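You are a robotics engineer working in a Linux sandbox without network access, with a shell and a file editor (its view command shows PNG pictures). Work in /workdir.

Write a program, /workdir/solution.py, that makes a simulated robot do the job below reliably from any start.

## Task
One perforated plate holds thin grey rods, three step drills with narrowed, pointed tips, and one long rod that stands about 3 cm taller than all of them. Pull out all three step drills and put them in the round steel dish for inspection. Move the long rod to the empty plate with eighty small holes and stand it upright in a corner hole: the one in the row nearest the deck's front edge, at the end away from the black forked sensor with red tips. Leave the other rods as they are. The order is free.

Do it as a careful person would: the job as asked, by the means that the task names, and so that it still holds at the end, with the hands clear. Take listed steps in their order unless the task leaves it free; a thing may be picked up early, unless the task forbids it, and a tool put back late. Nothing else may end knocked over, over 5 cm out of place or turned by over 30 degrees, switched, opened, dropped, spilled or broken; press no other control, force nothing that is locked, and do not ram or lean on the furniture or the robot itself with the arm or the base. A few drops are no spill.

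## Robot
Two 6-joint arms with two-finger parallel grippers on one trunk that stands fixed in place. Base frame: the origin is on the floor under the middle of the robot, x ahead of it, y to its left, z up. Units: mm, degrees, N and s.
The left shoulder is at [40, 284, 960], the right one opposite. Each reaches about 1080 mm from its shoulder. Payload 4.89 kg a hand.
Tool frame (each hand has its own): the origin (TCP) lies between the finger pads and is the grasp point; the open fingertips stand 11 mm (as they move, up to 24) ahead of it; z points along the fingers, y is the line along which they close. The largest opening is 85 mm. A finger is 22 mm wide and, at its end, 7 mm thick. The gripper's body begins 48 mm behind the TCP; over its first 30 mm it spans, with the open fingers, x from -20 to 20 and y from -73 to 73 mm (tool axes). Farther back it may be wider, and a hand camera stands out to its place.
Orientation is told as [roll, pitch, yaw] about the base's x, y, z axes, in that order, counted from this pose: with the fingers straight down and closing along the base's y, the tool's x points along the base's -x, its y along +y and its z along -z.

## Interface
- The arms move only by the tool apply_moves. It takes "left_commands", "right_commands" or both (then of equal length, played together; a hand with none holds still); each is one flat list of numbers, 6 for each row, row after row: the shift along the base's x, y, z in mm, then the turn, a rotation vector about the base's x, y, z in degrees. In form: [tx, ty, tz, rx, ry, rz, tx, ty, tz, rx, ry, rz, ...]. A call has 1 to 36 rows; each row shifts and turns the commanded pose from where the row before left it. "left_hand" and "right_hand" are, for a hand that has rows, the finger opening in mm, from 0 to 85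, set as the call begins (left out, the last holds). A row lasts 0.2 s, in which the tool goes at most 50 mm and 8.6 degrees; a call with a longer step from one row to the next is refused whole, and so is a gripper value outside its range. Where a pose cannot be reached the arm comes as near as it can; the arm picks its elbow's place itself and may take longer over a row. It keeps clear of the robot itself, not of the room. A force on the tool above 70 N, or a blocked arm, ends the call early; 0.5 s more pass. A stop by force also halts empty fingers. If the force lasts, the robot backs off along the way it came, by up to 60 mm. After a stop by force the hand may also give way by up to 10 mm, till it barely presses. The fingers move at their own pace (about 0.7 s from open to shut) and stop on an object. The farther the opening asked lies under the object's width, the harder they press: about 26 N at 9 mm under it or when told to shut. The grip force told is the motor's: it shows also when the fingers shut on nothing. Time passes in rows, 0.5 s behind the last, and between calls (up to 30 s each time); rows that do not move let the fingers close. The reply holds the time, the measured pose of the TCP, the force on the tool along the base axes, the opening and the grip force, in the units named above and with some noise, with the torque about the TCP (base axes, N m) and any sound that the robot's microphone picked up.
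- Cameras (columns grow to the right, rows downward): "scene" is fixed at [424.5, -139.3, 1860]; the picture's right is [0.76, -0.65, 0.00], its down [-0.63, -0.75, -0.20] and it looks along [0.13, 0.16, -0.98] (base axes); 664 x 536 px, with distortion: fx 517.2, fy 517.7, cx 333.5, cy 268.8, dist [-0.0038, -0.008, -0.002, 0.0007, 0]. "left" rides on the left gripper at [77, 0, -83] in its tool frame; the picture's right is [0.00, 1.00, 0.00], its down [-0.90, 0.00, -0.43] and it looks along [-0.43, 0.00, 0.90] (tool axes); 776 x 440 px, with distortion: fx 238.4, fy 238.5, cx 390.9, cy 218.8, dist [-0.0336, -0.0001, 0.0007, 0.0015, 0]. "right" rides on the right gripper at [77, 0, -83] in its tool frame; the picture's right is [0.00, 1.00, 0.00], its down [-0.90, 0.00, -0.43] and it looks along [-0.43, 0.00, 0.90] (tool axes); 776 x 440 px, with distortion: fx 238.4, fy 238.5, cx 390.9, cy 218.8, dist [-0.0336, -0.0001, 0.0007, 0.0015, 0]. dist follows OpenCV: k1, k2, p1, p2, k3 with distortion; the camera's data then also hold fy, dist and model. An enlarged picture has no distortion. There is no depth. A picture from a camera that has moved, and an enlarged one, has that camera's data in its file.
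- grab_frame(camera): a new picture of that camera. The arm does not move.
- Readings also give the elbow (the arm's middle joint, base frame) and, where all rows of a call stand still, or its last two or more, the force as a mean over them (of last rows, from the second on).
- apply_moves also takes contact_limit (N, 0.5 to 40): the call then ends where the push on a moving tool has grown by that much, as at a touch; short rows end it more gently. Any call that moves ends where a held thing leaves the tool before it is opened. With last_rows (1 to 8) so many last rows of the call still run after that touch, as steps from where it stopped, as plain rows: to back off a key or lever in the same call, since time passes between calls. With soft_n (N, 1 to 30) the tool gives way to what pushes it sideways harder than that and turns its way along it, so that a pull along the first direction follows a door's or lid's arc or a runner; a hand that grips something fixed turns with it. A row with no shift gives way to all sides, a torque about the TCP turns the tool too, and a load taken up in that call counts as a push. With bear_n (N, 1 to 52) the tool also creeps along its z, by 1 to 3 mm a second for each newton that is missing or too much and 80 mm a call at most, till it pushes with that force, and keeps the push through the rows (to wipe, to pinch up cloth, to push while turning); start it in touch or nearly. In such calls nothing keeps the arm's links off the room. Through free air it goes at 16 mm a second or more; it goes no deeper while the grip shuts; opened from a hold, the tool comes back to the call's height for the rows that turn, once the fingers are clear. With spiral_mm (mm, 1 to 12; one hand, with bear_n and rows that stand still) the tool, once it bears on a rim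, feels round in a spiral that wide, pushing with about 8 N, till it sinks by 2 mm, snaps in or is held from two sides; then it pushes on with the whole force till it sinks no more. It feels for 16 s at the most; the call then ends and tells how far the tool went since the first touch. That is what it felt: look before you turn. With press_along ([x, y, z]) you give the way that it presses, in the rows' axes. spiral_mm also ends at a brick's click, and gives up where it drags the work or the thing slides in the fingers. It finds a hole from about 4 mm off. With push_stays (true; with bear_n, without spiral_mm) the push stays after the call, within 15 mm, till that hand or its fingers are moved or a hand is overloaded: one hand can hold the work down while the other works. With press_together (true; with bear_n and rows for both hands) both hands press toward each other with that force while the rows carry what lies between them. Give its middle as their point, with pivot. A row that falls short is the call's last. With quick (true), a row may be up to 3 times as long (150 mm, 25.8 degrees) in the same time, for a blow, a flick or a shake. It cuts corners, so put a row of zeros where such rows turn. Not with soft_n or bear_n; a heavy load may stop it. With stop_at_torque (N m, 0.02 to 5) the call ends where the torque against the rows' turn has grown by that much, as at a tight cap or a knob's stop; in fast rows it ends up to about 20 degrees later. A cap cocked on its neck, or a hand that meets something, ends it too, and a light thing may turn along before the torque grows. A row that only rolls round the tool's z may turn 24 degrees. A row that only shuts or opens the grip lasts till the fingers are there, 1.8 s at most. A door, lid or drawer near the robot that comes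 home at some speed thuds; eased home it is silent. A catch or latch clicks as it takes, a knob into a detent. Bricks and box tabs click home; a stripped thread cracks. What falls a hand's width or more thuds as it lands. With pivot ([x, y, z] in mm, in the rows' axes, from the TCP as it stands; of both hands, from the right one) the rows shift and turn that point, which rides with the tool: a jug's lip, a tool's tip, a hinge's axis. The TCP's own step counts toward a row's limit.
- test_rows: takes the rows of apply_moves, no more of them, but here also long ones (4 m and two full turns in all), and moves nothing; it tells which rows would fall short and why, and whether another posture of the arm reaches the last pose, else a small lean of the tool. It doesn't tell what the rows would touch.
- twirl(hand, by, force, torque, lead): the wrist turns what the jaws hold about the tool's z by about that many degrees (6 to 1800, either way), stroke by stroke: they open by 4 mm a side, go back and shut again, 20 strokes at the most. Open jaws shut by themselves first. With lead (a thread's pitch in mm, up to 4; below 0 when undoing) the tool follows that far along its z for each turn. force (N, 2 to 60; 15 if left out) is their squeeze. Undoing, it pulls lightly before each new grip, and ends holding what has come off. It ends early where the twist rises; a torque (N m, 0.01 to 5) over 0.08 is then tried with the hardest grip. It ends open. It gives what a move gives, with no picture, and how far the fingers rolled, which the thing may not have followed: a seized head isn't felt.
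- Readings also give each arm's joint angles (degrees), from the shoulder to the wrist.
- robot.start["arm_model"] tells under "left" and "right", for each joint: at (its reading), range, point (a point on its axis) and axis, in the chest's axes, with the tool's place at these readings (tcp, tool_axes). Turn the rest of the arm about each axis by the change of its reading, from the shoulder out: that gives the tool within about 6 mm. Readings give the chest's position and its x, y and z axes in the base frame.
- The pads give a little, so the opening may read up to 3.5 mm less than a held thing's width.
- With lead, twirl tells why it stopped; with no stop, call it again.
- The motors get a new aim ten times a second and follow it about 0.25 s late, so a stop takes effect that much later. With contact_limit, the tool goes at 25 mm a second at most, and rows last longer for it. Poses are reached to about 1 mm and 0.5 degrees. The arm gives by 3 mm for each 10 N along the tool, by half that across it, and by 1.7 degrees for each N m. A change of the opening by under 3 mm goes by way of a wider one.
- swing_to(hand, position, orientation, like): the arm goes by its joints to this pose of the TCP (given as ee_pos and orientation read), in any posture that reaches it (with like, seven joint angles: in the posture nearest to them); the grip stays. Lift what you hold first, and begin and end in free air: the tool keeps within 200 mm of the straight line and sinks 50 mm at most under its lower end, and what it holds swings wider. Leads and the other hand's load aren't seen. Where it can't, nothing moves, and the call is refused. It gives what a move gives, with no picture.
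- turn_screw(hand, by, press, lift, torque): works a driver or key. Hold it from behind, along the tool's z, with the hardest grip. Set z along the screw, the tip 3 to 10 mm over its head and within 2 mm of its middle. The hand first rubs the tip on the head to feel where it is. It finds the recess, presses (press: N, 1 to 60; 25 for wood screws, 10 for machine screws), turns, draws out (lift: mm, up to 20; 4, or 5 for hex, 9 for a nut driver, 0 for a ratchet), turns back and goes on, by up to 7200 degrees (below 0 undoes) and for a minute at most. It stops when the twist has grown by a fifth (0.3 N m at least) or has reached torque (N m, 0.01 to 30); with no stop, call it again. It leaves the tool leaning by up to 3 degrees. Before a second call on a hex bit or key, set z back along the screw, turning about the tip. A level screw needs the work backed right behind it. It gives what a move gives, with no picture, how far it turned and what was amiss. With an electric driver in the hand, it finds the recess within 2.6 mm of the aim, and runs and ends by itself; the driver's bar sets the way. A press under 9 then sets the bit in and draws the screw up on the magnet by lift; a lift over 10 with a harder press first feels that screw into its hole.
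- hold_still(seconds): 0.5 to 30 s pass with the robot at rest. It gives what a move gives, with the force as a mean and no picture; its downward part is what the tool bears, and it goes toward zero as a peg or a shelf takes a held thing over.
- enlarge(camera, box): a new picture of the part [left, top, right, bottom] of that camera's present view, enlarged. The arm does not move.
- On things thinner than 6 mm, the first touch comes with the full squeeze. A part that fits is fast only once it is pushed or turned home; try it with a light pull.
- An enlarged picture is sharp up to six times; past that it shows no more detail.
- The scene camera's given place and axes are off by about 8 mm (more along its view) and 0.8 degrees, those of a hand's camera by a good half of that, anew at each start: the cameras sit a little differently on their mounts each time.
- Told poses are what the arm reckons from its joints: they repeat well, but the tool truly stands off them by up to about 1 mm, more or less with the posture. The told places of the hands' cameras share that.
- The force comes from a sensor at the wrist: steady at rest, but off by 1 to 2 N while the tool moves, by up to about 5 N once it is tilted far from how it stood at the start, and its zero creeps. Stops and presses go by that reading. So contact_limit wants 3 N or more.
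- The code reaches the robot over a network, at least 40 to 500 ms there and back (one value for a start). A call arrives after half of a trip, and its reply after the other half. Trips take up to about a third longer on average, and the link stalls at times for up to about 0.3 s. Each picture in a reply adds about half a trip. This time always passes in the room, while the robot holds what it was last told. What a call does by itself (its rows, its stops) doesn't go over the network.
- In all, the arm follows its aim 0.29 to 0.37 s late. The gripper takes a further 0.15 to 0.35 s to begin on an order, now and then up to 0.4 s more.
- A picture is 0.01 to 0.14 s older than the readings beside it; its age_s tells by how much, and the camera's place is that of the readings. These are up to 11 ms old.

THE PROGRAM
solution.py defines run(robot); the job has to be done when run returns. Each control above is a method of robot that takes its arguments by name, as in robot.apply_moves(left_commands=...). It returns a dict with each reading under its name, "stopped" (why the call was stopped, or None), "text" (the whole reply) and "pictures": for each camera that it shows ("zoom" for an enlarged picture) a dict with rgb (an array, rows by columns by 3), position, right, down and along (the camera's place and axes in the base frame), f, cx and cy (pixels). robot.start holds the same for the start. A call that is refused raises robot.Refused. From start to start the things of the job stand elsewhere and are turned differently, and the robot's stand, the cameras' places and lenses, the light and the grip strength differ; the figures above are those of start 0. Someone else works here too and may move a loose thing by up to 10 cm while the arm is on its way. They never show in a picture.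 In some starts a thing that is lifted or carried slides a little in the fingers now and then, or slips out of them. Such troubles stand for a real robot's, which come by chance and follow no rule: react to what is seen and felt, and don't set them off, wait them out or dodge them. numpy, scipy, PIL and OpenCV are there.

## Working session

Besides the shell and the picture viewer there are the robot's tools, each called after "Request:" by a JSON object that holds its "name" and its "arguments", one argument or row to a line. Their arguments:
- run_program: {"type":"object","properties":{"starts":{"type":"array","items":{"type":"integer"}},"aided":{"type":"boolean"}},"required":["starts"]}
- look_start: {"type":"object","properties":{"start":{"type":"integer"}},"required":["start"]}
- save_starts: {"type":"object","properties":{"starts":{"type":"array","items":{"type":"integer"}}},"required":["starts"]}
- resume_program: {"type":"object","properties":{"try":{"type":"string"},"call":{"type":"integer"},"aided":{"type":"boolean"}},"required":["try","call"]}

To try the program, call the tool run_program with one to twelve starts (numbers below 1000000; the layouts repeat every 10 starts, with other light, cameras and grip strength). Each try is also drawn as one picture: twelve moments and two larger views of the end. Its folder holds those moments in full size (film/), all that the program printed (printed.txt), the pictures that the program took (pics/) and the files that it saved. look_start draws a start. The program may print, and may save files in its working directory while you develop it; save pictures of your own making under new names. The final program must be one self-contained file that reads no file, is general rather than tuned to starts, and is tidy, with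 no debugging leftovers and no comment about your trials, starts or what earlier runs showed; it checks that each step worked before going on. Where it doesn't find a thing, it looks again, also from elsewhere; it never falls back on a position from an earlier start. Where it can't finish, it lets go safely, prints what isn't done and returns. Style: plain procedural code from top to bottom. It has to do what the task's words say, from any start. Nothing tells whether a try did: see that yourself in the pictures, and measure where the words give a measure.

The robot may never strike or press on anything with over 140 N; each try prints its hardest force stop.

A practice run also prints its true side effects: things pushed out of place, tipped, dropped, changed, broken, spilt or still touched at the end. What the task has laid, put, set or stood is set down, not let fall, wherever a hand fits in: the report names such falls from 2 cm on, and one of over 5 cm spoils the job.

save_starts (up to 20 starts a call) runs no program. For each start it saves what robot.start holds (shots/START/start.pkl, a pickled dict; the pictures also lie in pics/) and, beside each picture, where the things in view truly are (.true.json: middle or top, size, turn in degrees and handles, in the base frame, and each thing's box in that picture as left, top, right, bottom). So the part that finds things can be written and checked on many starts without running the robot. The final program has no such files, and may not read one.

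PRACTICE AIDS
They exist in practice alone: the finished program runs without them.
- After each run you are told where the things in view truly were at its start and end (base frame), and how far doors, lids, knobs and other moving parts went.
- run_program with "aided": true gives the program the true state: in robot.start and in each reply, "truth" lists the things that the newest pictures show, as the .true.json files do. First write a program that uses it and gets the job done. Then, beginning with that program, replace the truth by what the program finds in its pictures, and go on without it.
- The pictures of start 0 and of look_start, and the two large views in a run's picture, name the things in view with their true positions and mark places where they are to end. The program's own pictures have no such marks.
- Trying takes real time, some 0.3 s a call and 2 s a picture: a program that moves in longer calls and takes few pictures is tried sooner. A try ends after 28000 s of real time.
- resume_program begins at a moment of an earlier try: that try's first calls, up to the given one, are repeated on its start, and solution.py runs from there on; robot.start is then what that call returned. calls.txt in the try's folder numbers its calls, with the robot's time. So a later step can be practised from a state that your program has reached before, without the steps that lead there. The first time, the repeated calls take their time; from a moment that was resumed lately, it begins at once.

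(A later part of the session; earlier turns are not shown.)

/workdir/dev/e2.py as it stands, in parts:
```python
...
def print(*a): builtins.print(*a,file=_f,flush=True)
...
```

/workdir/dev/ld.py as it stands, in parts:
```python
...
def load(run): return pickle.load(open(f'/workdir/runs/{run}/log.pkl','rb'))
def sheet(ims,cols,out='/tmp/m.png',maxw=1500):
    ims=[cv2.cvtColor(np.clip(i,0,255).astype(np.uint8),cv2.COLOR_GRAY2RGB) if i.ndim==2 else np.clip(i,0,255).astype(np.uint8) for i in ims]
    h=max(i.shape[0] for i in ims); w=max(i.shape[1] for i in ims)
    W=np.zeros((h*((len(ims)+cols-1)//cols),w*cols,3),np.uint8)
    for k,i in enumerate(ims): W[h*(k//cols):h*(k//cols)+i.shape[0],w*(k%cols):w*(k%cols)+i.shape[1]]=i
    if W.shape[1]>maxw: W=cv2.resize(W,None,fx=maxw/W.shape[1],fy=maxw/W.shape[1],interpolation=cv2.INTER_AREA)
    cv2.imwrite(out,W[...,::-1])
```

```bash
cd /workdir && ls -la dev && wc -l dev/core.py && cat dev/core.py
```

```text
total 171664
drwxr-xr-x 2 agent agent      4096 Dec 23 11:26 .
drwxr-xr-x 7 agent agent      4096 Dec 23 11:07 ..
-rw-r--r-- 1 agent agent 175675154 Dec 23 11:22 allpics.pkl
-rw-r--r-- 1 agent agent      3100 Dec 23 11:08 base.py
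-rw-r--r-- 1 agent agent      2182 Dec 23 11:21 cal004.pkl
-rw-r--r-- 1 agent agent     22867 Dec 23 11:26 core.py
-rw-r--r-- 1 agent agent      2867 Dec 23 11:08 e1.py
-rw-r--r-- 1 agent agent      4305 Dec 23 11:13 e2.py
-rw-r--r-- 1 agent agent       637 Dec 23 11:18 held.py
-rw-r--r-- 1 agent agent      1763 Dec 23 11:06 kin.py
-rw-r--r-- 1 agent agent       679 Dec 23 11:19 ld.py
-rw-r--r-- 1 agent agent       473 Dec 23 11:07 mont.py
-rw-r--r-- 1 agent agent       408 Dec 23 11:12 short.py
-rw-r--r-- 1 agent agent      1541 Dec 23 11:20 t1.py
-rw-r--r-- 1 agent agent      1617 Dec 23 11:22 t2.py
-rw-r--r-- 1 agent agent      2485 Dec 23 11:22 t3.py
-rw-r--r-- 1 agent agent      1969 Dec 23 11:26 t4.py
-rw-r--r-- 1 agent agent      4346 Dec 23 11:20 v1.py
-rw-r--r-- 1 agent agent      2470 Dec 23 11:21 v2.py
-rw-r--r-- 1 agent agent      2058 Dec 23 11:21 v3.py
501 dev/core.py
"""Put the three step drills in the dish and stand the long rod in the empty plate's corner hole.

The left hand does the work with a slanting side grip. The right hand waits aside, and its camera
sees how each piece sits in the fingers. Both cameras are calibrated on the empty plate's holes.
A stance is [x, y, z, yaw, tilt] of a hand; a plate is [x, y, z, yaw] of the middle of its top.
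Lengths are in mm and angles in degrees.
"""
from itertools import product
from types import SimpleNamespace

import cv2
import numpy as np
from scipy.optimize import least_squares
from scipy.spatial.transform import Rotation

UP = np.array([0.0, 0.0, 1.0])
DRILL, ROD, THIN = "step drill", "long rod", "thin rod"
LENGTH = {DRILL: 82.0, ROD: 118.0, THIN: 85.0}
RADIUS = 5.5
DRILL_COUNT = 3

PITCH = np.array([17.4, 17.2])
GRID = np.array([(row - 3.5, column - 4.5) for row in range(8) for column in range(10)])
HOLE_RADIUS, HOLE_DEPTH = 6.0, 25.0
RAIL_LEVEL, DECK_LEVEL = -28.0, -90.0  # from the plates' tops; the table is level with the deck
DISH_RIM, DISH_FLOOR, DISH_HEIGHT = 50.5, 37.0, 41.0

# The machine round the empty plate, x along the rail: x, y, half length, half width, top.
FURNITURE = [
    (0, 0, 2000, 2000, DECK_LEVEL),  # deck and table
    (350, 0, 447, 108, RAIL_LEVEL),  # rail
    (350, 118, 465, 10, -40),  # beam beside the rail
    (-20, 130, 56, 15, -22), (-70, 165, 6, 28, -22), (30, 165, 6, 28, -22),  # forked sensor
    (-128, 30, 14, 100, -65),  # handle
    (-152, 300, 10, 430, -80),  # front edge of the deck
    (450, 0, 76, 96, 0), (680, 0, 80, 96, 75),  # further plates
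    (-85, 87, 8, 8, -4), (88, -84, 8, 8, -4), (141, 85, 8, 8, -4), (366, 85, 8, 8, -4),  # stops
    (-115, -140, 30, 18, 62), (-25, -178, 60, 26, 62), (280, -222, 245, 24, 62),  # clear guard
]
# The way of a carried piece, over bare deck and round the sensor: x, y.
LANE = [(255, 185), (120, 190), (20, 255), (-150, 255)]

# Views of a plate as yaw, tilt and distance; views of the deck and the table as x, y, yaw and tilt.
NEAR_VIEWS = [(-195, -5, 260), (-115, 15, 260), (-60, 42, 280)]
FAR_VIEWS = [(-80, 45, 280), (-35, 45, 280), (-45, 27, 285)]
WIDE_VIEWS = [(260, 230, -70, 35), (-20, 230, -90, 25), (-290, 380, -180, 15),
              (-290, 110, -180, 15), (-290, -160, -180, 10)]

OPEN, AJAR, SHUT = 85.0, 24.0, 0.0


class Trouble(Exception):
    """A step did not go as meant."""


# ---------------------------------------------------------------- geometry

def unit(vector):
    return vector / (np.linalg.norm(vector, axis=-1, keepdims=True) + 1e-9)


def turn(yaw):
    return Rotation.from_rotvec(UP * yaw, degrees=True).as_matrix()


def tool_axes(yaw, tilt):
    """Fingers lean by tilt toward yaw, on which side the camera is; they close level."""
    ahead = np.array([np.cos(np.radians(yaw)), np.sin(np.radians(yaw)), 0.0])
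    sin, cos = np.sin(np.radians(tilt)), np.cos(np.radians(tilt))
    return np.array([ahead * cos + UP * sin, [ahead[1], -ahead[0], 0.0], ahead * sin - UP * cos]).T


def stance_with(tool_point, place, yaw, tilt):
    """The stance that brings a point of the tool frame to a place."""
    return np.r_[place - tool_axes(yaw, tilt) @ tool_point, yaw, tilt]


def shifted(stance, shift):
    return stance + np.r_[shift, 0.0, 0.0]


def holes(plate, grid=GRID):
    return np.c_[grid * PITCH, np.zeros(len(grid))] @ turn(plate[3]).T + plate[:3]


def on_deck(job, x, y, z):
    return job.empty[:3] + job.deck_axes @ [x, y, z]


def upright_piece(kind, hole):
    middle = hole + UP * (LENGTH[kind] / 2 - HOLE_DEPTH)
    return SimpleNamespace(kind=kind, middle=middle, axis=-UP, hole=hole)


def foot_of(piece):
    return piece.middle + piece.axis * LENGTH[piece.kind] / 2


def spine_of(piece, count=15):
    half = LENGTH[piece.kind] / 2
    return piece.middle + np.linspace(-half, half, count)[:, None] * piece.axis


def slant_of(held):
    """The hand's tilt at which the held piece is upright."""
    return np.degrees(np.arctan2(-held.axis[0], held.axis[2]))


def gripper_parts(gap):
    """Points of the hand's convex parts in the tool frame."""
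    inner, back, wide = gap / 2, 13 * (gap / OPEN) ** 2, 66 + 9 * gap / OPEN
    # Each part lies between two cross sections: z, least x, most x, least y, most y.
    sections = [
        ((24 - back, -11, 11, inner, inner + 7), (-14 - back, -11, 11, inner, inner + 7)),
        ((14 - back, -8, 8, inner + 7, inner + 13), (-20 - back, -11, 11, inner, inner + 15)),
        ((-18 - back, -15, 15, inner, inner + 30), (-56, -22, 22, 0, wide)),
        ((-56, -22, 22, 0, wide), (-90, -22, 22, 0, wide)),
        ((-78, -40, 40, 0, 36), (-150, -42, 42, 0, 36)),
        ((-150, -48, 48, 0, 40), (-295, -52, 52, 0, 45)),
        ((-85, -55, -35, 0, 22), (-125, -55, -35, 0, 22)),
        ((-70, 45, 110, 0, 22), (-125, 45, 115, 0, 22)),
    ]
    along, across, out = np.mgrid[0:1:9j, 0:1:7j, 0:1:5j].reshape(3, -1)
    parts = []
    for front, rear in sections:
        z, x0, x1, y0, y1 = np.outer(front, 1 - along) + np.outer(rear, along)
        points = np.c_[x0 + (x1 - x0) * across, y0 + (y1 - y0) * out, z]
        parts += [points, points * [1, -1, 1]]
    return parts


def obstacles(job, but=None):
    """Upright blocks in the deck's frame: x, y, half length, half width, top, rounding."""
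    def block(top, half_length, half_width, rounding):
        x, y, z = (top - job.empty[:3]) @ job.deck_axes
        return x, y, half_length, half_width, z, rounding

    blocks = [(*fixed, 0) for fixed in FURNITURE]
    blocks += [block(plate[:3], 76, 96, 0) for plate in (job.empty, job.full)]
    for piece in job.pieces + job.staying:
        if piece is not but and piece.hole is not None:
            blocks.append(block(spine_of(piece)[0], 0, 0, RADIUS))
        elif piece is not but:
            blocks += [block(point + RADIUS * UP, 0, 0, RADIUS) for point in spine_of(piece)]
    for angle in range(0, 360, 15):
        blocks.append(block(job.dish + turn(angle) @ [DISH_RIM, 0, DISH_HEIGHT], 0, 0, 3))
    return np.array(blocks, float)


def wrist_underside(job, stance):
    """The lowest points of the left wrist's housings; None if the stance is not in easy reach."""
    joints = np.array(job.robot.start["arm_model"]["left"]["point"]) + job.now["chest position"]
    sideways, hand, wrist, stretch = 134.0, 242.0, 100.0, 806.0
    axes = tool_axes(*stance[3:])
    centre = stance[:3] - hand * axes[:, 2] - joints[0]
    out = np.hypot(*centre[:2])
    if out < 1.5 * sideways:
        return None
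    bearing = np.arctan2(centre[1], centre[0]) + np.arcsin(sideways / out)
    normal = np.array([-np.sin(bearing), np.cos(bearing), 0.0])
    link = unit(np.cross(axes[:, 2], normal))
    forearm_end = centre - wrist * link + sideways * normal
    roll = unwrapped(np.degrees(np.arctan2(-link @ axes[:, 1], -link @ axes[:, 0])),
                     stance[3] + 180 - np.degrees(bearing))
    if np.linalg.norm(forearm_end) > stretch or abs(normal @ axes[:, 2]) > 0.93 or abs(roll) > 172:
        return None
    return joints[0] + forearm_end - np.outer([-50, 0, 60, 120, 180], normal) - 65 * UP


def clearance(job, stance, tool_points, blocks):
    """The room between the left hand and the blocks; room above a block counts threefold."""
    wrist = wrist_underside(job, stance)
    if wrist is None:
        return -np.inf
    points = np.r_[tool_points @ tool_axes(*stance[3:]).T + stance[:3], wrist]
    points = (points - job.empty[:3]) @ job.deck_axes
    room = 30.0
    for x, y, half_length, half_width, top, rounding in blocks:
        low = points[points[:, 2] < top + 10]
        if len(low):
            off = np.abs(low[:, :2] - [x, y]) - [half_length, half_width]
            beside = np.hypot(*np.maximum(off, 0).T) + np.minimum(off.max(1), 0) - rounding
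            room = min(room, np.maximum(beside, 3 * (low[:, 2] - top)).min())
    return room


def unwrapped(angle, near):
    return near + (angle - near + 180) % 360 - 180


# ---------------------------------------------------------------- moving

def pose_of(readings, hand="left"):
    lean = Rotation.from_euler("xyz", readings[hand + "_orientation"], degrees=True)
    return np.array(readings[hand + "_ee_pos"]), lean.as_matrix() * [-1, 1, -1]


def stance_of(job, hand="left"):
    place, axes = pose_of(job.now, hand)
    joints = job.now[hand + "_joint angles"]
    wound = (joints[6] - joints[0] - 180) * (1 if hand == "left" else -1)
    yaw = unwrapped(np.degrees(np.arctan2(axes[0, 1], -axes[1, 1])), wound)
    return np.r_[place, yaw, np.degrees(np.arctan2(axes[2, 0], -axes[2, 2]))]


def steps_along(stances, step):
    steps = []
    for start, end in zip(stances, stances[1:]):
        change = np.subtract(end, start)
        count = int(max(np.linalg.norm(change[:3]) / step, np.linalg.norm(change[3:]) / 7.5)) + 1
        steps += [start + change * (i + 1) / count for i in range(count)]
    return steps


def play(job, hand, rows, **options):
    """Run rows; tells why they stopped, and raises if a held piece has gone."""
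    reply = job.robot.apply_moves(**{hand + "_commands": np.ravel(rows).tolist()}, **options)
    job.now.update(reply)
    if job.held and job.now["left_finger_gap"] < 3:
        kind, job.held = job.held.kind, None
        raise Trouble(f"the {kind} slipped out of the fingers")
    return reply["stopped"]


def move(job, stances, hand="left", step=45.0, gap=None, touch=None):
    """Go through the stances. With touch (N), stop at a contact and tell whether there was one."""
    options = {} if gap is None else {hand + "_hand": gap}
    if touch:
        options["contact_limit"] = touch
    steps = steps_along([stance_of(job, hand), *stances], step)
    steps.append(steps[-1])
    for _ in range(len(steps) // 36 + 3):
        place, axes = pose_of(job.now, hand)
        rows = []
        for stance in steps[:36]:
            spin = Rotation.from_matrix(tool_axes(*stance[3:]) @ axes.T).as_rotvec(degrees=True)
            spin *= 8.5 / max(8.5, np.linalg.norm(spin))
            shift = (stance[:3] - place) * 49 / max(49, np.linalg.norm(stance[:3] - place))
            rows.append(np.r_[shift, spin])
            place, axes = place + shift, Rotation.from_rotvec(spin, degrees=True).as_matrix() @ axes
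        stopped = play(job, hand, rows, **options)
        if stopped and "left the tool" in stopped:
            reached = np.linalg.norm(np.array(steps[:36]) - stance_of(job, hand), axis=1).argmin()
            steps = steps[reached:]
        elif stopped and touch:
            return True
        elif stopped:
            raise Trouble(stopped)
        elif len(steps) > 36:
            steps = steps[36:]
        else:
            break
    if np.linalg.norm(stance_of(job, hand) - stances[-1]) > 12:
        raise Trouble(f"the {hand} hand fell short of its aim")
    return False


def set_fingers(job, gap):
    play(job, "left", np.zeros((4, 6)), left_hand=gap)
    return job.now["left_finger_gap"]


def rise(job, height, step=20.0):
    move(job, [shifted(stance_of(job), height * UP)], step=step)


def hand_points(job, gap):
    """Points of the hand and of what it holds, in the tool frame."""
    parts = gripper_parts(gap)
    if job.held:
        parts += [spine_of(job.held) + RADIUS * way for way in np.r_[np.eye(3), -np.eye(3)]]
    return np.concatenate(parts)


def travel(job, goal, via=(), gap=None):
    """Take the left hand to a stance by the lowest way that is clear."""
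    here, blocks = stance_of(job), obstacles(job)
    points = hand_points(job, max(job.now["left_finger_gap"], gap or 0))[::2]
    roomy = on_deck(job, -40, 220, 60)
    detour = [np.r_[roomy, here[3:]], np.r_[roomy, goal[3:]]]
    for middle, level in product((via, detour), job.empty[2] + np.r_[-100, 0:200:20]):
        way = [np.maximum(s, [-np.inf, -np.inf, level, -np.inf, -np.inf]) for s in (here, *middle, goal)]
        if all(clearance(job, s, points, blocks) > 8 for s in steps_along(way, 12)):
            way = [s for s, before in zip(way + [goal], [here] + way) if np.any(s != before)]
            move(job, way or [goal], gap=gap)
            return
    raise Trouble("there is no clear way for the hand")


# ---------------------------------------------------------------- pictures

def project(picture, points, mount=None):
    """Pixels of points; mount is the camera's shift and turn from its told place."""
    mount = picture.mount if mount is None else mount
    seen = (points - picture.position) @ picture.axes - mount[:3]
    seen = seen @ Rotation.from_rotvec(mount[3:], degrees=True).as_matrix()
    return picture.centre + picture.f * seen[..., :2] / np.maximum(seen[..., 2:], 1.0)


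def sample(image, pixels, outside=np.nan):
    return cv2.remap(image, np.clip(pixels, -9, 9999).astype(np.float32), None, cv2.INTER_LINEAR,
                     borderMode=cv2.BORDER_CONSTANT, borderValue=(outside,) * 3)


def as_picture(data, mount):
    rgb = data["rgb"].astype(np.float32)
    return SimpleNamespace(rgb=rgb, grey=rgb.mean(2), position=np.array(data["position"]), mount=mount,
                           axes=np.c_[data["right"], data["down"], data["along"]], f=data["f"],
                           centre=np.array([data["cx"], data["cy"]]))


def in_tool_frame(picture, place, axes):
    return SimpleNamespace(**{**vars(picture), "position": (picture.position - place) @ axes,
                              "axes": axes.T @ picture.axes})


def hand_camera(job, hand):
    picture = as_picture(job.robot.start["pictures"][hand], job.mounts[hand])
    return in_tool_frame(picture, *pose_of(job.robot.start, hand))


def look(job, camera, target=None, radius=None):
    """An undistorted picture: the whole view, or what lies within radius of a target."""
    size = np.array(job.robot.start["pictures"][camera]["rgb"].shape[1::-1])
    box = np.r_[0, 0, size] if camera == "scene" else np.r_[0.07 * size[0], 0, 0.93 * size[0], size[1]]
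    if target is not None:
        place, axes = pose_of(job.now, camera)
        ball = target + radius * unit(np.array(list(product((-1, 0, 1), repeat=3))))
        pixels = project(hand_camera(job, camera), (ball - place) @ axes)
        corner = np.clip(pixels.min(0), 0, size - 40)
        box = np.r_[corner, np.clip(pixels.max(0), corner + 40, size)]
    reply = job.robot.enlarge(camera=camera, box=[int(edge) for edge in box])
    return as_picture(reply["pictures"]["zoom"], job.mounts[camera])


def view_stance(job, target, yaw, tilt, distance, hand="left"):
    """The stance that has a target in view a little above the picture's middle."""
    camera = hand_camera(job, hand)
    return stance_with(camera.position + distance * camera.axes @ [0, -0.14, 0.99], target, yaw, tilt)


def level_sheet(middle, half, step):
    ticks = np.arange(-round(half / step), round(half / step) + 1) * step
    x, y = np.meshgrid(ticks, ticks)
    return np.stack([x, y, 0 * x], -1) + middle


def ring_map(picture, sheet, radius, any_edge=False):
    """For each point of a sheet, how well a round edge runs about it: 1 if darker inside."""
    step = sheet[0, 1, 0] - sheet[0, 0, 0]
    flat = cv2.GaussianBlur(sample(picture.grey, project(picture, sheet)), (0, 0), 0.8)
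    slope = np.gradient(flat, axis=1) + 1j * np.gradient(flat, axis=0)
    slope = np.nan_to_num(slope) / np.nan_to_num(np.abs(slope) + 0.02 * (flat + 30), nan=1.0)
    reach = int(radius / step + 3)
    y, x = np.mgrid[-reach:reach + 1, -reach:reach + 1]
    weight = np.exp(-(np.hypot(x, y) - radius / step) ** 2)
    power = 2 if any_edge else 1
    ring = weight / weight.sum() * np.exp(1j * power * np.arctan2(y, x))
    return sum(cv2.filter2D(part(slope ** power).astype(np.float32), -1, part(ring).copy(),
                            borderType=cv2.BORDER_CONSTANT) for part in (np.real, np.imag))


# ---------------------------------------------------------------- plates, sensor and dish

def match_grid(rings, sheet, yaws, scales=(1.0,)):
    """The best place for eighty holes on a ring map: score, plate and the holes' places."""
    step = sheet[0, 1, 0] - sheet[0, 0, 0]
    lenient = 0.3 * rings + 0.7 * cv2.dilate(rings, np.ones((2 * round(1.5 / step) + 1,) * 2, np.uint8))
    reach = int(112 / step)
    matches = []
    for yaw, scale in product(yaws, scales):
        spots = holes(np.array([0, 0, 0, yaw])) * scale
        columns, rows, _ = (np.round(spots / step).astype(int) + reach).T
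        comb = np.zeros((2 * reach + 1,) * 2, np.float32)
        comb[rows, columns] = 1 / len(GRID)
        scores = cv2.filter2D(lenient, -1, comb, borderType=cv2.BORDER_CONSTANT)
        _, score, _, (column, row) = cv2.minMaxLoc(scores)
        matches.append((score, np.r_[sheet[row, column], yaw], spots + sheet[row, column]))
    return max(matches, key=lambda match: match[0])


def ring_peaks(rings, sheet, spots, within):
    """The place and the score of the best ring near each spot."""
    step = sheet[0, 1, 0] - sheet[0, 0, 0]
    reach = round(within / step)
    cells = np.round((spots[:, :2] - sheet[0, 0, :2]) / step).astype(int)
    places, scores = [], []
    for column, row in np.clip(cells, reach, len(sheet) - reach - 1):
        window = np.s_[row - reach:row + reach + 1, column - reach:column + reach + 1]
        scores.append(rings[window].max())
        weight = np.maximum(rings[window] - scores[-1] + 0.15, 0) ** 2
        places.append((sheet[window] * weight[..., None]).sum((0, 1)) / weight.sum())
    return np.array(places), np.array(scores)


def sight_holes(picture, plate):
    """The picture, which holes of a roughly known plate it shows well, and their pixels."""
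    sheet = level_sheet(plate[:3], 150, 1.0)
    rings = ring_map(picture, sheet, HOLE_RADIUS)
    spots = match_grid(rings, sheet, plate[3] + np.arange(-3, 4, 1.5), np.arange(0.92, 1.09, 0.02))[2]
    places, scores = ring_peaks(rings, sheet, spots, 5)
    if np.median(scores) < 0.45:
        raise Trouble("a plate's holes do not show")
    good = scores > 0.8 * np.median(scores)
    pixels = project(picture, places[good])
    fit = least_squares(lambda mount: (project(picture, holes(plate)[good], mount) - pixels).ravel(),
                        picture.mount, loss="soft_l1")
    aligned = SimpleNamespace(**{**vars(picture), "mount": fit.x})
    sheet = level_sheet(plate[:3], 115, 0.5)
    places, scores = ring_peaks(ring_map(aligned, sheet, HOLE_RADIUS), sheet, holes(plate), 2)
    good = scores > 0.9 * np.median(scores)
    return picture, good, project(aligned, places[good])


def adjust(sightings, plate, free_mount=False, free_plate=True):
    """Fit the plate, the camera's mount (changed in place) or both to the holes sighted."""
    mount = sightings[0][0].mount
    values = np.r_[mount, plate]
    free = np.repeat([free_mount, free_plate], [6, 4])

    def misses(guess):
        values[free] = guess
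        return np.concatenate([values[:6] * [0.1, 0.1, 0.1, 1, 1, 1]] + [
            (project(picture, holes(values[6:])[good], values[:6]) - pixels).ravel()
            for picture, good, pixels in sightings])

    fit = least_squares(misses, values[free], loss="soft_l1", x_scale="jac")
    if np.std(misses(fit.x)) > 2:
        raise Trouble("the views of a plate do not agree")
    mount[:] = values[:6]
    return values[6:]


def hole_marks(picture, plate):
    """For each hole: how whole its rim shows, how light the space above it is, how light the place
    of a thin rod's flat top is, and how well the long rod's flat top shows."""
    spots = holes(plate)
    grey = cv2.GaussianBlur(picture.grey, (0, 0), 0.7)
    grey /= np.nanmedian(sample(grey, project(picture, holes(plate, GRID + 0.5)[None])))

    def shades(offsets):
        return sample(grey, project(picture, spots[:, None] + offsets), 0.0)

    sheet = level_sheet(plate[:3], 115, 0.5)
    rim = ring_peaks(ring_map(picture, sheet, HOLE_RADIUS), sheet, spots, 1.5)[1]
    across = unit(np.cross(spots - picture.position, UP))[:, None]
    column = [shades(np.outer(np.arange(4, 50), UP) + side * across) for side in np.linspace(-2.5, 2.5, 5)]
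    circle = np.array([turn(angle)[0] for angle in np.arange(0, 360, 11.25)])
    thin_top = shades(np.r_[1.5 * circle, 3 * circle] + UP * (LENGTH[THIN] - HOLE_DEPTH))
    long_top = 0
    for x, y in product(np.arange(-4, 4.1, 0.5), repeat=2):
        core, edge, around = (shades(r * circle + [x, y, LENGTH[ROD] - HOLE_DEPTH]) for r in (2, 4.7, 6.3))
        shade = np.c_[core, edge].mean(1, keepdims=True)
        even = (np.maximum(abs(core - shade), abs(edge - shade)) < 0.08 * shade) & (shade > 0.5)
        long_top = np.maximum(long_top, (even & (abs(around - edge) > 0.08 * shade)).mean(1))
    return [rim / np.median(rim), np.percentile(np.median(column, 0), 85, axis=1),
            np.percentile(thin_top, 25, axis=1), long_top]


def standing_pieces(pictures, plate):
    """What stands in a plate, from several views of it."""
    rim, column, thin_top, long_top = np.stack([hole_marks(picture, plate) for picture in pictures], 1)
    taken = rim.max(0) < 0.92
    tallness = taken * long_top.mean(0)
    pieces = []
    for index in np.flatnonzero(taken):
        if tallness[index] > 0.42 and index == tallness.argmax():
            kind = ROD
        elif column[:, index].max() < 0.58 and np.median(thin_top[:, index]) < 0.55:
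            kind = DRILL
        else:
            kind = THIN
        pieces.append(upright_piece(kind, holes(plate)[index]))
    return pieces


def sensor_side(job, pictures):
    """Toward which end of the empty plate the sensor's red tips lie: 1, -1 or 0 if not seen."""
    sheet = level_sheet(job.empty[:3] + RAIL_LEVEL * UP, 230, 1.5)
    along = (sheet - job.empty[:3]) @ turn(job.empty[3])[:, 1]
    votes = 0
    for picture in pictures:
        red, green, blue = np.moveaxis(sample(picture.rgb, project(picture, sheet), 0.0), -1, 0)
        votes += np.sign(along[(red > 1.6 * np.maximum(green, blue) + 10) & (abs(along) > 100)]).sum()
    return np.sign(votes) if abs(votes) > 20 else 0


def spot_dish(pictures, near, within):
    """The middle of the dish's foot, by its rim and its light floor; None if it does not show."""
    sheet = level_sheet(near, within + 60, 1.0 if within < 200 else 1.5)
    scores = np.max([ring_map(picture, sheet + DISH_HEIGHT * UP, DISH_RIM, any_edge=True)
                     - ring_map(picture, sheet + 2 * UP, DISH_FLOOR) for picture in pictures], 0)
    _, score, _, (column, row) = cv2.minMaxLoc(scores)
    return sheet[row, column].copy() if score > 0.45 else None


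def dish_cover(picture, dish):
    """The share of the dish's floor that drills hide from above."""
    sheet = level_sheet(dish + 2 * UP, 33, 0.5)
    floor = sample(picture.grey, project(picture, sheet), 0.0)[np.linalg.norm(sheet - dish, axis=2) < 33]
    return np.mean(floor < 0.55 * np.percentile(floor, 90))
```

```bash
cd /workdir && cat dev/base.py && cat dev/e2.py
```

```text
import numpy as np, cv2, pickle
from scipy.spatial.transform import Rotation as Rot
UP=np.array([0,0,1.])
np.set_printoptions(precision=1,suppress=True,linewidth=200)
S={}; LOG=[]; ANG={'left':[-180.,0.],'right':[180.,0.]}
def tool(yaw,tilt):
    y,t=np.radians([yaw,tilt]); h=np.array([np.cos(y),np.sin(y),0])
    z=h*np.sin(t)-UP*np.cos(t); x=h*np.cos(t)+UP*np.sin(t)
    return np.c_[x,np.cross(z,x),z]
def pose(hand):
    return np.array(S[hand+'_ee_pos']), Rot.from_euler('xyz',S[hand+'_orientation'],degrees=True).as_matrix()@np.diag([-1.,1,-1])
def note(r,tag,hand='left'):
    S.update({k:v for k,v in r.items() if k!='pictures'})
    print(tag,'t',S['t'],S[hand+'_ee_pos'],S[hand+'_orientation'],'F',S[hand+'_force'],'T',S[hand+'_torque'],'gap',S[hand+'_finger_gap'],S[hand+'_grip_force'],'q',S[hand+'_joint angles'],r['stopped'],[ (k,v) for k,v in r.items() if not k.startswith(('left_','right_','chest','left joints','right joints')) and k not in('t','text','truth','pictures','stopped')])
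    return r
def move(robot,hand,p,yaw=None,tilt=None,gap=None,step=40,tag='move',tail=0,**kw):
    p0,R0=pose(hand); a0=np.array(ANG[hand]); a1=np.array([a0[0] if yaw is None else yaw,a0[1] if tilt is None else tilt],float)
    p=np.array(p,float)
    n=int(max(1,np.ceil(np.linalg.norm(p-p0)/step),np.ceil(np.linalg.norm(a1-a0)/7)))
    rows=[]; R=R0
    for i in range(1,n+1):
        R1=tool(*(a0+(a1-a0)*i/n)); rows.append(np.r_[(p-p0)/n,Rot.from_matrix(R1@R.T).as_rotvec(degrees=True)]); R=R1
    rows+=[np.zeros(6)]*tail
    ANG[hand]=list(a1)
    if gap is not None: kw[hand+'_hand']=gap
    for k in range(0,len(rows),36):
        r=note(robot.apply_moves(**{hand+'_commands':np.ravel(rows[k:k+36]).tolist()},**kw),tag,hand)
        if r['stopped']: break
    print('    err',pose(hand)[0]-p,Rot.from_matrix(pose(hand)[1]@tool(*a1).T).as_rotvec(degrees=True))
    return r
def proj(c,P):
    d=np.array(P,float)-c['position']; z=d@c['along']
    return np.array([c['cx']+c['f']*(d@c['right'])/z, c['cy']+c['f']*(d@c['down'])/z])
def camnow(robot,name):
    c=dict(robot.start['pictures'][name])
    if name!='scene':
        p,R=pose(name); c.update(position=p+R@[77,0,-83],right=R@[0,1,0],down=R@[-.903,0,-.43],along=R@[-.43,0,.903])
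    return c
def look(robot,name,P=None,rad=100,tag=''):
    if P is None: r=robot.grab_frame(camera=name); pic=r['pictures'][name]
    else:
        c=camnow(robot,name); u,v=proj(c,P); h=c['f']*rad/((np.array(P)-c['position'])@c['along']); H,W=c['rgb'].shape[:2]; w=h*W/H
        r=robot.enlarge(camera=name,box=[int(max(0,u-w)),int(max(0,v-h)),int(min(W,u+w)),int(min(H,v+h))]); pic=r['pictures']['zoom']
    if 'truth' in r: S['truth']=r['truth']
    LOG.append(dict(name=name,tag=tag,pic=pic,S=dict(S)))
    return pic
def truth(name,T=None):
    return [t for t in (T or S['truth']) if t['name']==name]
def save(): pickle.dump(LOG,open('log.pkl','wb'))
def view(robot,hand,P,yaw,tilt,dist,off=15):
    R=tool(yaw,tilt); a=np.radians(25.5-off); d=R@[-np.sin(a),0,np.cos(a)]
    return move(robot,hand,np.array(P)-dist*d-R@[77,0,-83],yaw,tilt,tail=1)
import builtins
_f=open('log.txt','w')
def print(*a): builtins.print(*a,file=_f,flush=True)
_note=note
def note(r,tag,hand='left'):
    _note(r,tag,hand)
    p,R=pose('left')
    T=[t for t in S['truth'] if t['name'] in('step drill','long carbide rod')]
    if T:
        t=min(T,key=lambda t:np.linalg.norm(p-t['centre']))
        print('    err near',t['name'][:4],R.T@(t['centre']-p),'tilt',t['tilt'],'dish',[t['centre'] for t in truth('weighing dish')])
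    return r
def run(robot):
    try: job(robot)
    finally: save()
def job(robot):
    S.update({k:v for k,v in robot.start.items() if k!='pictures'})
    T=robot.start['truth']
    rod=np.array(truth('long carbide rod',T)[0]['centre']); dish=np.array(truth('weighing dish',T)[0]['centre'])
    drills=sorted([np.array(t['centre']) for t in truth('step drill',T)],key=lambda p:-p[1])
    hole=np.array(truth('plate D row 1 hole 10',T)[0]['top'])
    D=np.array(truth('eighty-hole perforated plate',T)[0]['centre']); D[2]=890; C=D+[225,-6,0]
    move(robot,'right',[380,-520,1150],250,-45)
    move(robot,'left',[700,230,1200]); look(robot,'left',tag='survey');look(robot,'scene',tag='survey')
    for yaw,tilt,dist in [(-200,0,240),(-110,20,240),(-60,55,240)]:
        view(robot,'left',D,yaw,tilt,dist,5); look(robot,'left',D,115,'D')
    for yaw,tilt,dist,o in [(-80,45,250,0),(-35,45,250,0),(-45,25,260,-10)]:
        view(robot,'left',C+[o,0,20],yaw,tilt,dist,5); look(robot,'left',C+[0,0,20],130,'C')
    def grip(P,z,yaw,tilt,zg):
        R=tool(yaw,tilt); g=np.array([P[0],P[1],z])-R[:,2]*zg
        move(robot,'left',[g[0],g[1],1030],yaw,tilt,gap=24)
        move(robot,'left',g,step=15,tail=1)
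        for k in range(3):
            move(robot,'left',g,gap=0,tail=4,tag='close')
            r=move(robot,'left',g+[0,0,36],step=6,tag='pull')
            if S['left_finger_gap']>9: break
            move(robot,'left',g,step=5,tag='back',contact_limit=6)
            move(robot,'left',pose('left')[0],gap=24,tail=3)
            move(robot,'left',g,step=5,tag='back',contact_limit=6)
        move(robot,'left',g+[0,0,105],step=20,tag='pull')
    def lost():
        if S['left_finger_gap']<5:
            builtins.print('LOST'); look(robot,'left',tag='lost'); look(robot,'scene',tag='lost'); look(robot,'right',tag='lost')
            move(robot,'left',[650,200,1080],-120,30)
            return True
    for k,d in enumerate([drills[0],drills[1],rod,drills[2]]):
        if k==2:
            grip(rod,935,-65,62,10)
            R=tool(-65,62); g=np.array([hole[0],hole[1],935])-R[:,2]*10
            move(robot,'left',g+[0,0,105])
            if lost(): continue
            move(robot,'left',g+[0,0,50],step=20,tail=1)
            look(robot,'left',hole+[0,0,100],70,tag='hover'); look(robot,'right',hole+[0,0,80],110,tag='hover')
            r=move(robot,'left',g+[2,0,-3],step=3,contact_limit=4,tag='insert')
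            if pose('left')[0][2]>g[2]+5:
                r=note(robot.apply_moves(left_commands=[0]*6*5,bear_n=6,spiral_mm=5,press_along=[0,0,-1]),'spiral'); print(r['text'][-400:])
            p=pose('left')[0]
            move(robot,'left',p,gap=30,tail=3)
            move(robot,'left',p+[0,0,100])
            look(robot,'left',hole+[0,0,70],70,tag='stood')
            continue
        grip(d,914,-73 if k<2 else -65,70 if k<2 else 65,18)
        if lost(): continue
        move(robot,'left',[700,D[1]+220,1000],-130,40)
        if lost(): continue
        p,R=pose('left'); look(robot,'left',p+R[:,2]*18,45,tag='held')
        move(robot,'left',[dish[0],dish[1],1000],-180,-20)
        if lost(): continue
        dish=np.array(truth('weighing dish')[0]['centre'])
        R=tool(-180,-20); g=np.array([dish[0]-6,dish[1]+[0,14,0,-14][k],800])-R[:,2]*18
        move(robot,'left',g+[0,0,80])
        look(robot,'left',dish,90,tag='dish')
        dish=np.array(truth('weighing dish')[0]['centre'])
        g=np.array([dish[0]-6,dish[1]+[0,14,0,-14][k],800])-R[:,2]*18
        move(robot,'left',g+[0,0,65])
        if lost(): continue
        r=move(robot,'left',g,step=4,contact_limit=4,tag='lay')
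        p=pose('left')[0]
        move(robot,'left',p,gap=20,tail=3)
        move(robot,'left',p+[0,0,170])
        if k==3: look(robot,'left',dish,70,tag='dishend')
        else: move(robot,'left',[650,150,1080],-120,30)
```

```bash
cd /workdir && cat dev/t4.py dev/ld.py dev/kin.py dev/short.py; cat dev/v3.py; ls runs; ls shots | head -30
```

```text
from core import *; from ld import *
import core
np.set_printoptions(precision=2,suppress=True,linewidth=200,legacy='1.25')
cal=pickle.load(open('cal004.pkl','rb')); F=[]
for s in range(10):
    L=load(f'004_start{s}'); mount,D,C=cal[s]; out=[]
    for e in L:
        if e['tag'] in('dish','dishend'):
            t=np.array([t['centre'] for t in e['S']['truth'] if t['name']=='weighing dish'][0]); t[2]=D[2]-90
            p=as_picture(e['pic'],mount); d=spot_dish([p],t,120)
            sh=level_sheet(t,180,1.); a=ring_map(p,sh+41*UP,50.5,True); b=-ring_map(p,sh+2*UP,37); far=np.linalg.norm(sh-t,axis=2)>20
            out.append((np.r_[(d-t)[:2],a.max(),b.max(),(a+b).max(),(a+b)[far].max()] if d is not None else None))
            if e['tag']=='dishend':
                out.append(round(dish_cover(p,d),2))
                if s<2: print([(r,round(ring_map(p,sh+41*UP,r,True).max(),2)) for r in (48,49,50,51,52,53)],[(r,round((-ring_map(p,sh+2*UP,r)).max(),2)) for r in (35,36,37,38,39,40)])
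    P=[as_picture(e['pic'],mount) for e in L if e['tag']=='C']
    F.append([hole_marks(p,C) for p in P])
    print(s,sensor_side(SimpleNamespace(empty=D),[as_picture(e['pic'],mount) for e in L if e['tag']=='D']),*out[-3:])
F=np.array(F).transpose(0,1,3,2); kind=np.zeros(80,int); kind[:10]=1; kind[19]=1; kind[72]=2; kind[[70,73,74]]=3
for k,n in enumerate(['empty','thin','long','drill']):
    f=F[:,:,kind==k]; g=np.stack([f[...,0].max(1),f[...,1].max(1),np.median(f[...,2],1),f[...,3].mean(1)],-1); print(n,g.min((0,1)),g.max((0,1)))
import kin
job=SimpleNamespace(robot=SimpleNamespace(start=kin.S),now=kin.S)
for st in ([954,-44,920,-73,70],[953,-61,920,-78,70],[953,-61,920,-78,60],[953,-61,920,-35,70],[953,-61,920,-45,70],[412,-154,850,-180,-20],[500,100,1000,-350,0],[500,100,1000,-370,0]):
    st=np.array(st,float); q,e=kin.ik('left',st[:3],tool_axes(*st[3:]),[10,50,0,40,150,90,st[3]+190]); print(st,q.round(),round(e),wrist_underside(job,st) is not None)
import pickle, numpy as np, cv2
def load(run): return pickle.load(open(f'/workdir/runs/{run}/log.pkl','rb'))
def sheet(ims,cols,out='/tmp/m.png',maxw=1500):
    ims=[cv2.cvtColor(np.clip(i,0,255).astype(np.uint8),cv2.COLOR_GRAY2RGB) if i.ndim==2 else np.clip(i,0,255).astype(np.uint8) for i in ims]
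    h=max(i.shape[0] for i in ims); w=max(i.shape[1] for i in ims)
    W=np.zeros((h*((len(ims)+cols-1)//cols),w*cols,3),np.uint8)
    for k,i in enumerate(ims): W[h*(k//cols):h*(k//cols)+i.shape[0],w*(k%cols):w*(k%cols)+i.shape[1]]=i
    if W.shape[1]>maxw: W=cv2.resize(W,None,fx=maxw/W.shape[1],fy=maxw/W.shape[1],interpolation=cv2.INTER_AREA)
    cv2.imwrite(out,W[...,::-1])
import numpy as np, pickle
from scipy.spatial.transform import Rotation as Rot
from scipy.optimize import least_squares
S=pickle.load(open('/workdir/shots/0/start.pkl','rb'))
def fk(hand,q,S=S,pts=False):
    m=S['arm_model'][hand]; R=np.eye(3); t=np.zeros(3); P=[]
    for i in range(7):
        a=np.array(m['axis'][i]); p=np.array(m['point'][i])
        P.append(R@p+t+S['chest position'])
        if not a.any(): continue
        r=Rot.from_rotvec(a/np.linalg.norm(a)*np.radians(q[i]-m['at'][i])).as_matrix()
        t=t+R@(p-r@p); R=R@r
    out=(R@m['tcp']+t+S['chest position'], R@np.array(m['tool_axes']).T)
    return out+(np.array(P),) if pts else out
def ik(hand,p,R,q0):
    m=S['arm_model'][hand]; idx=[0,1,3,4,5,6]
    def f(x):
        q=np.zeros(7); q[idx]=x; a,b=fk(hand,q)
        return np.r_[a-p,300*Rot.from_matrix(b@R.T).as_rotvec()]
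    lo=np.array(m['range'])[idx,0].copy(); hi=np.array(m['range'])[idx,1].copy(); lo[-1]=-400;hi[-1]=400
    r=least_squares(f,np.array(q0,float)[idx],bounds=(lo,hi))
    q=np.zeros(7); q[idx]=r.x
    return q,np.linalg.norm(r.fun)
def tool(yaw,tilt,top=True):
    y,t=np.radians([yaw,tilt]); h=np.array([np.cos(y),np.sin(y),0]); up=np.array([0,0,1.])
    z=h*np.sin(t)-up*np.cos(t); x=h*np.cos(t)+up*np.sin(t)
    if not top: x=-x
    return np.c_[x,np.cross(z,x),z]
if __name__=='__main__':
    np.set_printoptions(precision=0,suppress=True,linewidth=200)
    for hand,p,sg in [('right',[958,23,930],1),('right',[958,-77,930],1),('left',[958,-60,930],-1)]:
        print(hand,p)
        for tilt in (30,45,60,70,80):
            for yaw in (0,30,45,60,75,90):
                q,e=ik(hand,np.array(p,float),tool(sg*yaw,tilt),[10,50,0,40,150,90,180])
                if e<1: print('  tilt',tilt,'yaw',yaw,q)
import sys,re
t=open(sys.argv[1]).read()
t=t.replace('\n    err',' err').replace(' None []','').replace("'name': ",'').replace("'size': [11.0, 11.0, 82.0], ",'').replace("'size': [11.0, 11.0, 118.0], ",'').replace('.0,',',').replace("'foot_top_z'",'z').replace("'centre': ",'').replace("'",'').replace('step drill','dr')
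t=re.sub(r' q \[[^\]]*\]','',t); t=re.sub(r'; the commanded pose.*\)\]','',t)
print(t)
from v2 import *
def unit(v): return v/np.linalg.norm(v,axis=-1,keepdims=True)
def column_marks(pic,plate):
    spots=holes(plate); g=cv2.GaussianBlur(pic['grey'],(0,0),0.7)
    plane=sheet_at(plate[:3],110,0.5)
    ring=peaks(ring_map(pic,plane,6),plane,spots,1)[1]
    level=np.nanmedian(sample(g,project(pic,holes(plate,GRID+0.5)[None])))
    side=unit(np.cross(spots-pic['position'],UP))
    def col(z0,z1,offs):
        pts=spots[:,None,None]+np.arange(z0,z1,1.)[:,None,None]*UP+np.array(offs)[:,None]*side[:,None,None]
        return sample(g,project(pic,pts.reshape(80,-1,3))).reshape(80,-1,len(offs))
    dark=np.percentile(np.median(col(4,50,[-2.5,-1.2,0,1.2,2.5]),2),85,axis=1)/level
    caps=[]
    a=np.linspace(0,2*np.pi,32,endpoint=False); circ=np.c_[np.cos(a),np.sin(a),0*a]
    for h in (60,93):
        best=np.zeros(80)
        for dx in np.arange(-2,2.1,0.5):
          for dy in np.arange(-2,2.1,0.5):
            v=sample(g,project(pic,spots[:,None]+[dx,dy,h]+np.concatenate([circ*r for r in(2,4.7,6.3)]))).reshape(80,3,32)
            m=v[:,:2].mean((1,2))[:,None]
            best=np.fmax(best,((abs(v[:,2]-v[:,1])>0.08*m)&(abs(v[:,1]-m)<0.08*m)&(abs(v[:,0]-m)<0.08*m)&(m>0.5*level)).mean(1))
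        caps.append(best)
    return np.c_[ring,dark,caps[0],caps[1]]
if __name__=='__main__':
    from ld import *
    import time,pickle
    np.set_printoptions(precision=2,suppress=True,linewidth=200,legacy='1.25')
    cal=pickle.load(open('cal004.pkl','rb')); F=[]; ims=[]
    for s in range(10):
        L=load(f'004_start{s}'); mount,D,C=cal[s]
        pics=[prep(e,mount) for e in L if e['tag']=='C']
        F.append([column_marks(p,C) for p in pics])
        if s in (2,): ims+=[p['rgb'] for p in pics]
    F=np.array(F); kind=np.zeros(80,int); kind[:10]=1; kind[19]=1; kind[72]=2; kind[[70,73,74]]=3
    for k,n in enumerate(['empty','thin','long','drill']):
        f=F[:,:,kind==k]; print(n)
        for nm,g in (('max',f.max(1)),('med',np.median(f,1)),('min',f.min(1))): print('  ',nm,g.min((0,1)),g.max((0,1)))
    sheet(ims,3)
002_start9
003_start1
004_start0
004_start1
004_start2
004_start3
004_start4
004_start5
004_start6
004_start7
004_start8
004_start9
0
1
10
11
12
13
14
15
16
17
18
19
2
3
4
5
6
7
8
9
```

View /workdir/start0/pics/000_scene.png

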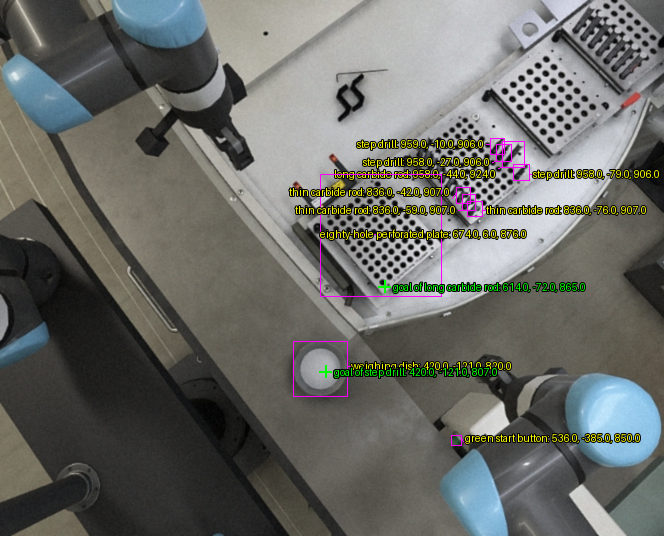

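```bash
cd /workdir/dev && python -c "
from ld import *
L=load('004_start2')
print([(e['name'],e['tag'],e['pic']['rgb'].shape) for e in L])
sheet([e['pic']['rgb'] for e in L if e['tag'] in('C','hover','dishend')],3,maxw=1800)
"
```

```text
[('left', 'survey', (440, 776, 3)), ('scene', 'survey', (536, 664, 3)), ('left', 'D', (443, 776, 3)), ('left', 'D', (443, 776, 3)), ('left', 'D', (443, 776, 3)), ('left', 'C', (443, 776, 3)), ('left', 'C', (443, 776, 3)), ('left', 'C', (443, 776, 3)), ('left', 'held', (443, 776, 3)), ('left', 'dish', (443, 776, 3)), ('left', 'held', (443, 776, 3)), ('left', 'dish', (443, 776, 3)), ('left', 'hover', (443, 776, 3)), ('right', 'hover', (443, 776, 3)), ('left', 'stood', (443, 776, 3)), ('left', 'held', (443, 776, 3)), ('left', 'dish', (443, 776, 3)), ('left', 'dishend', (443, 776, 3))]
```

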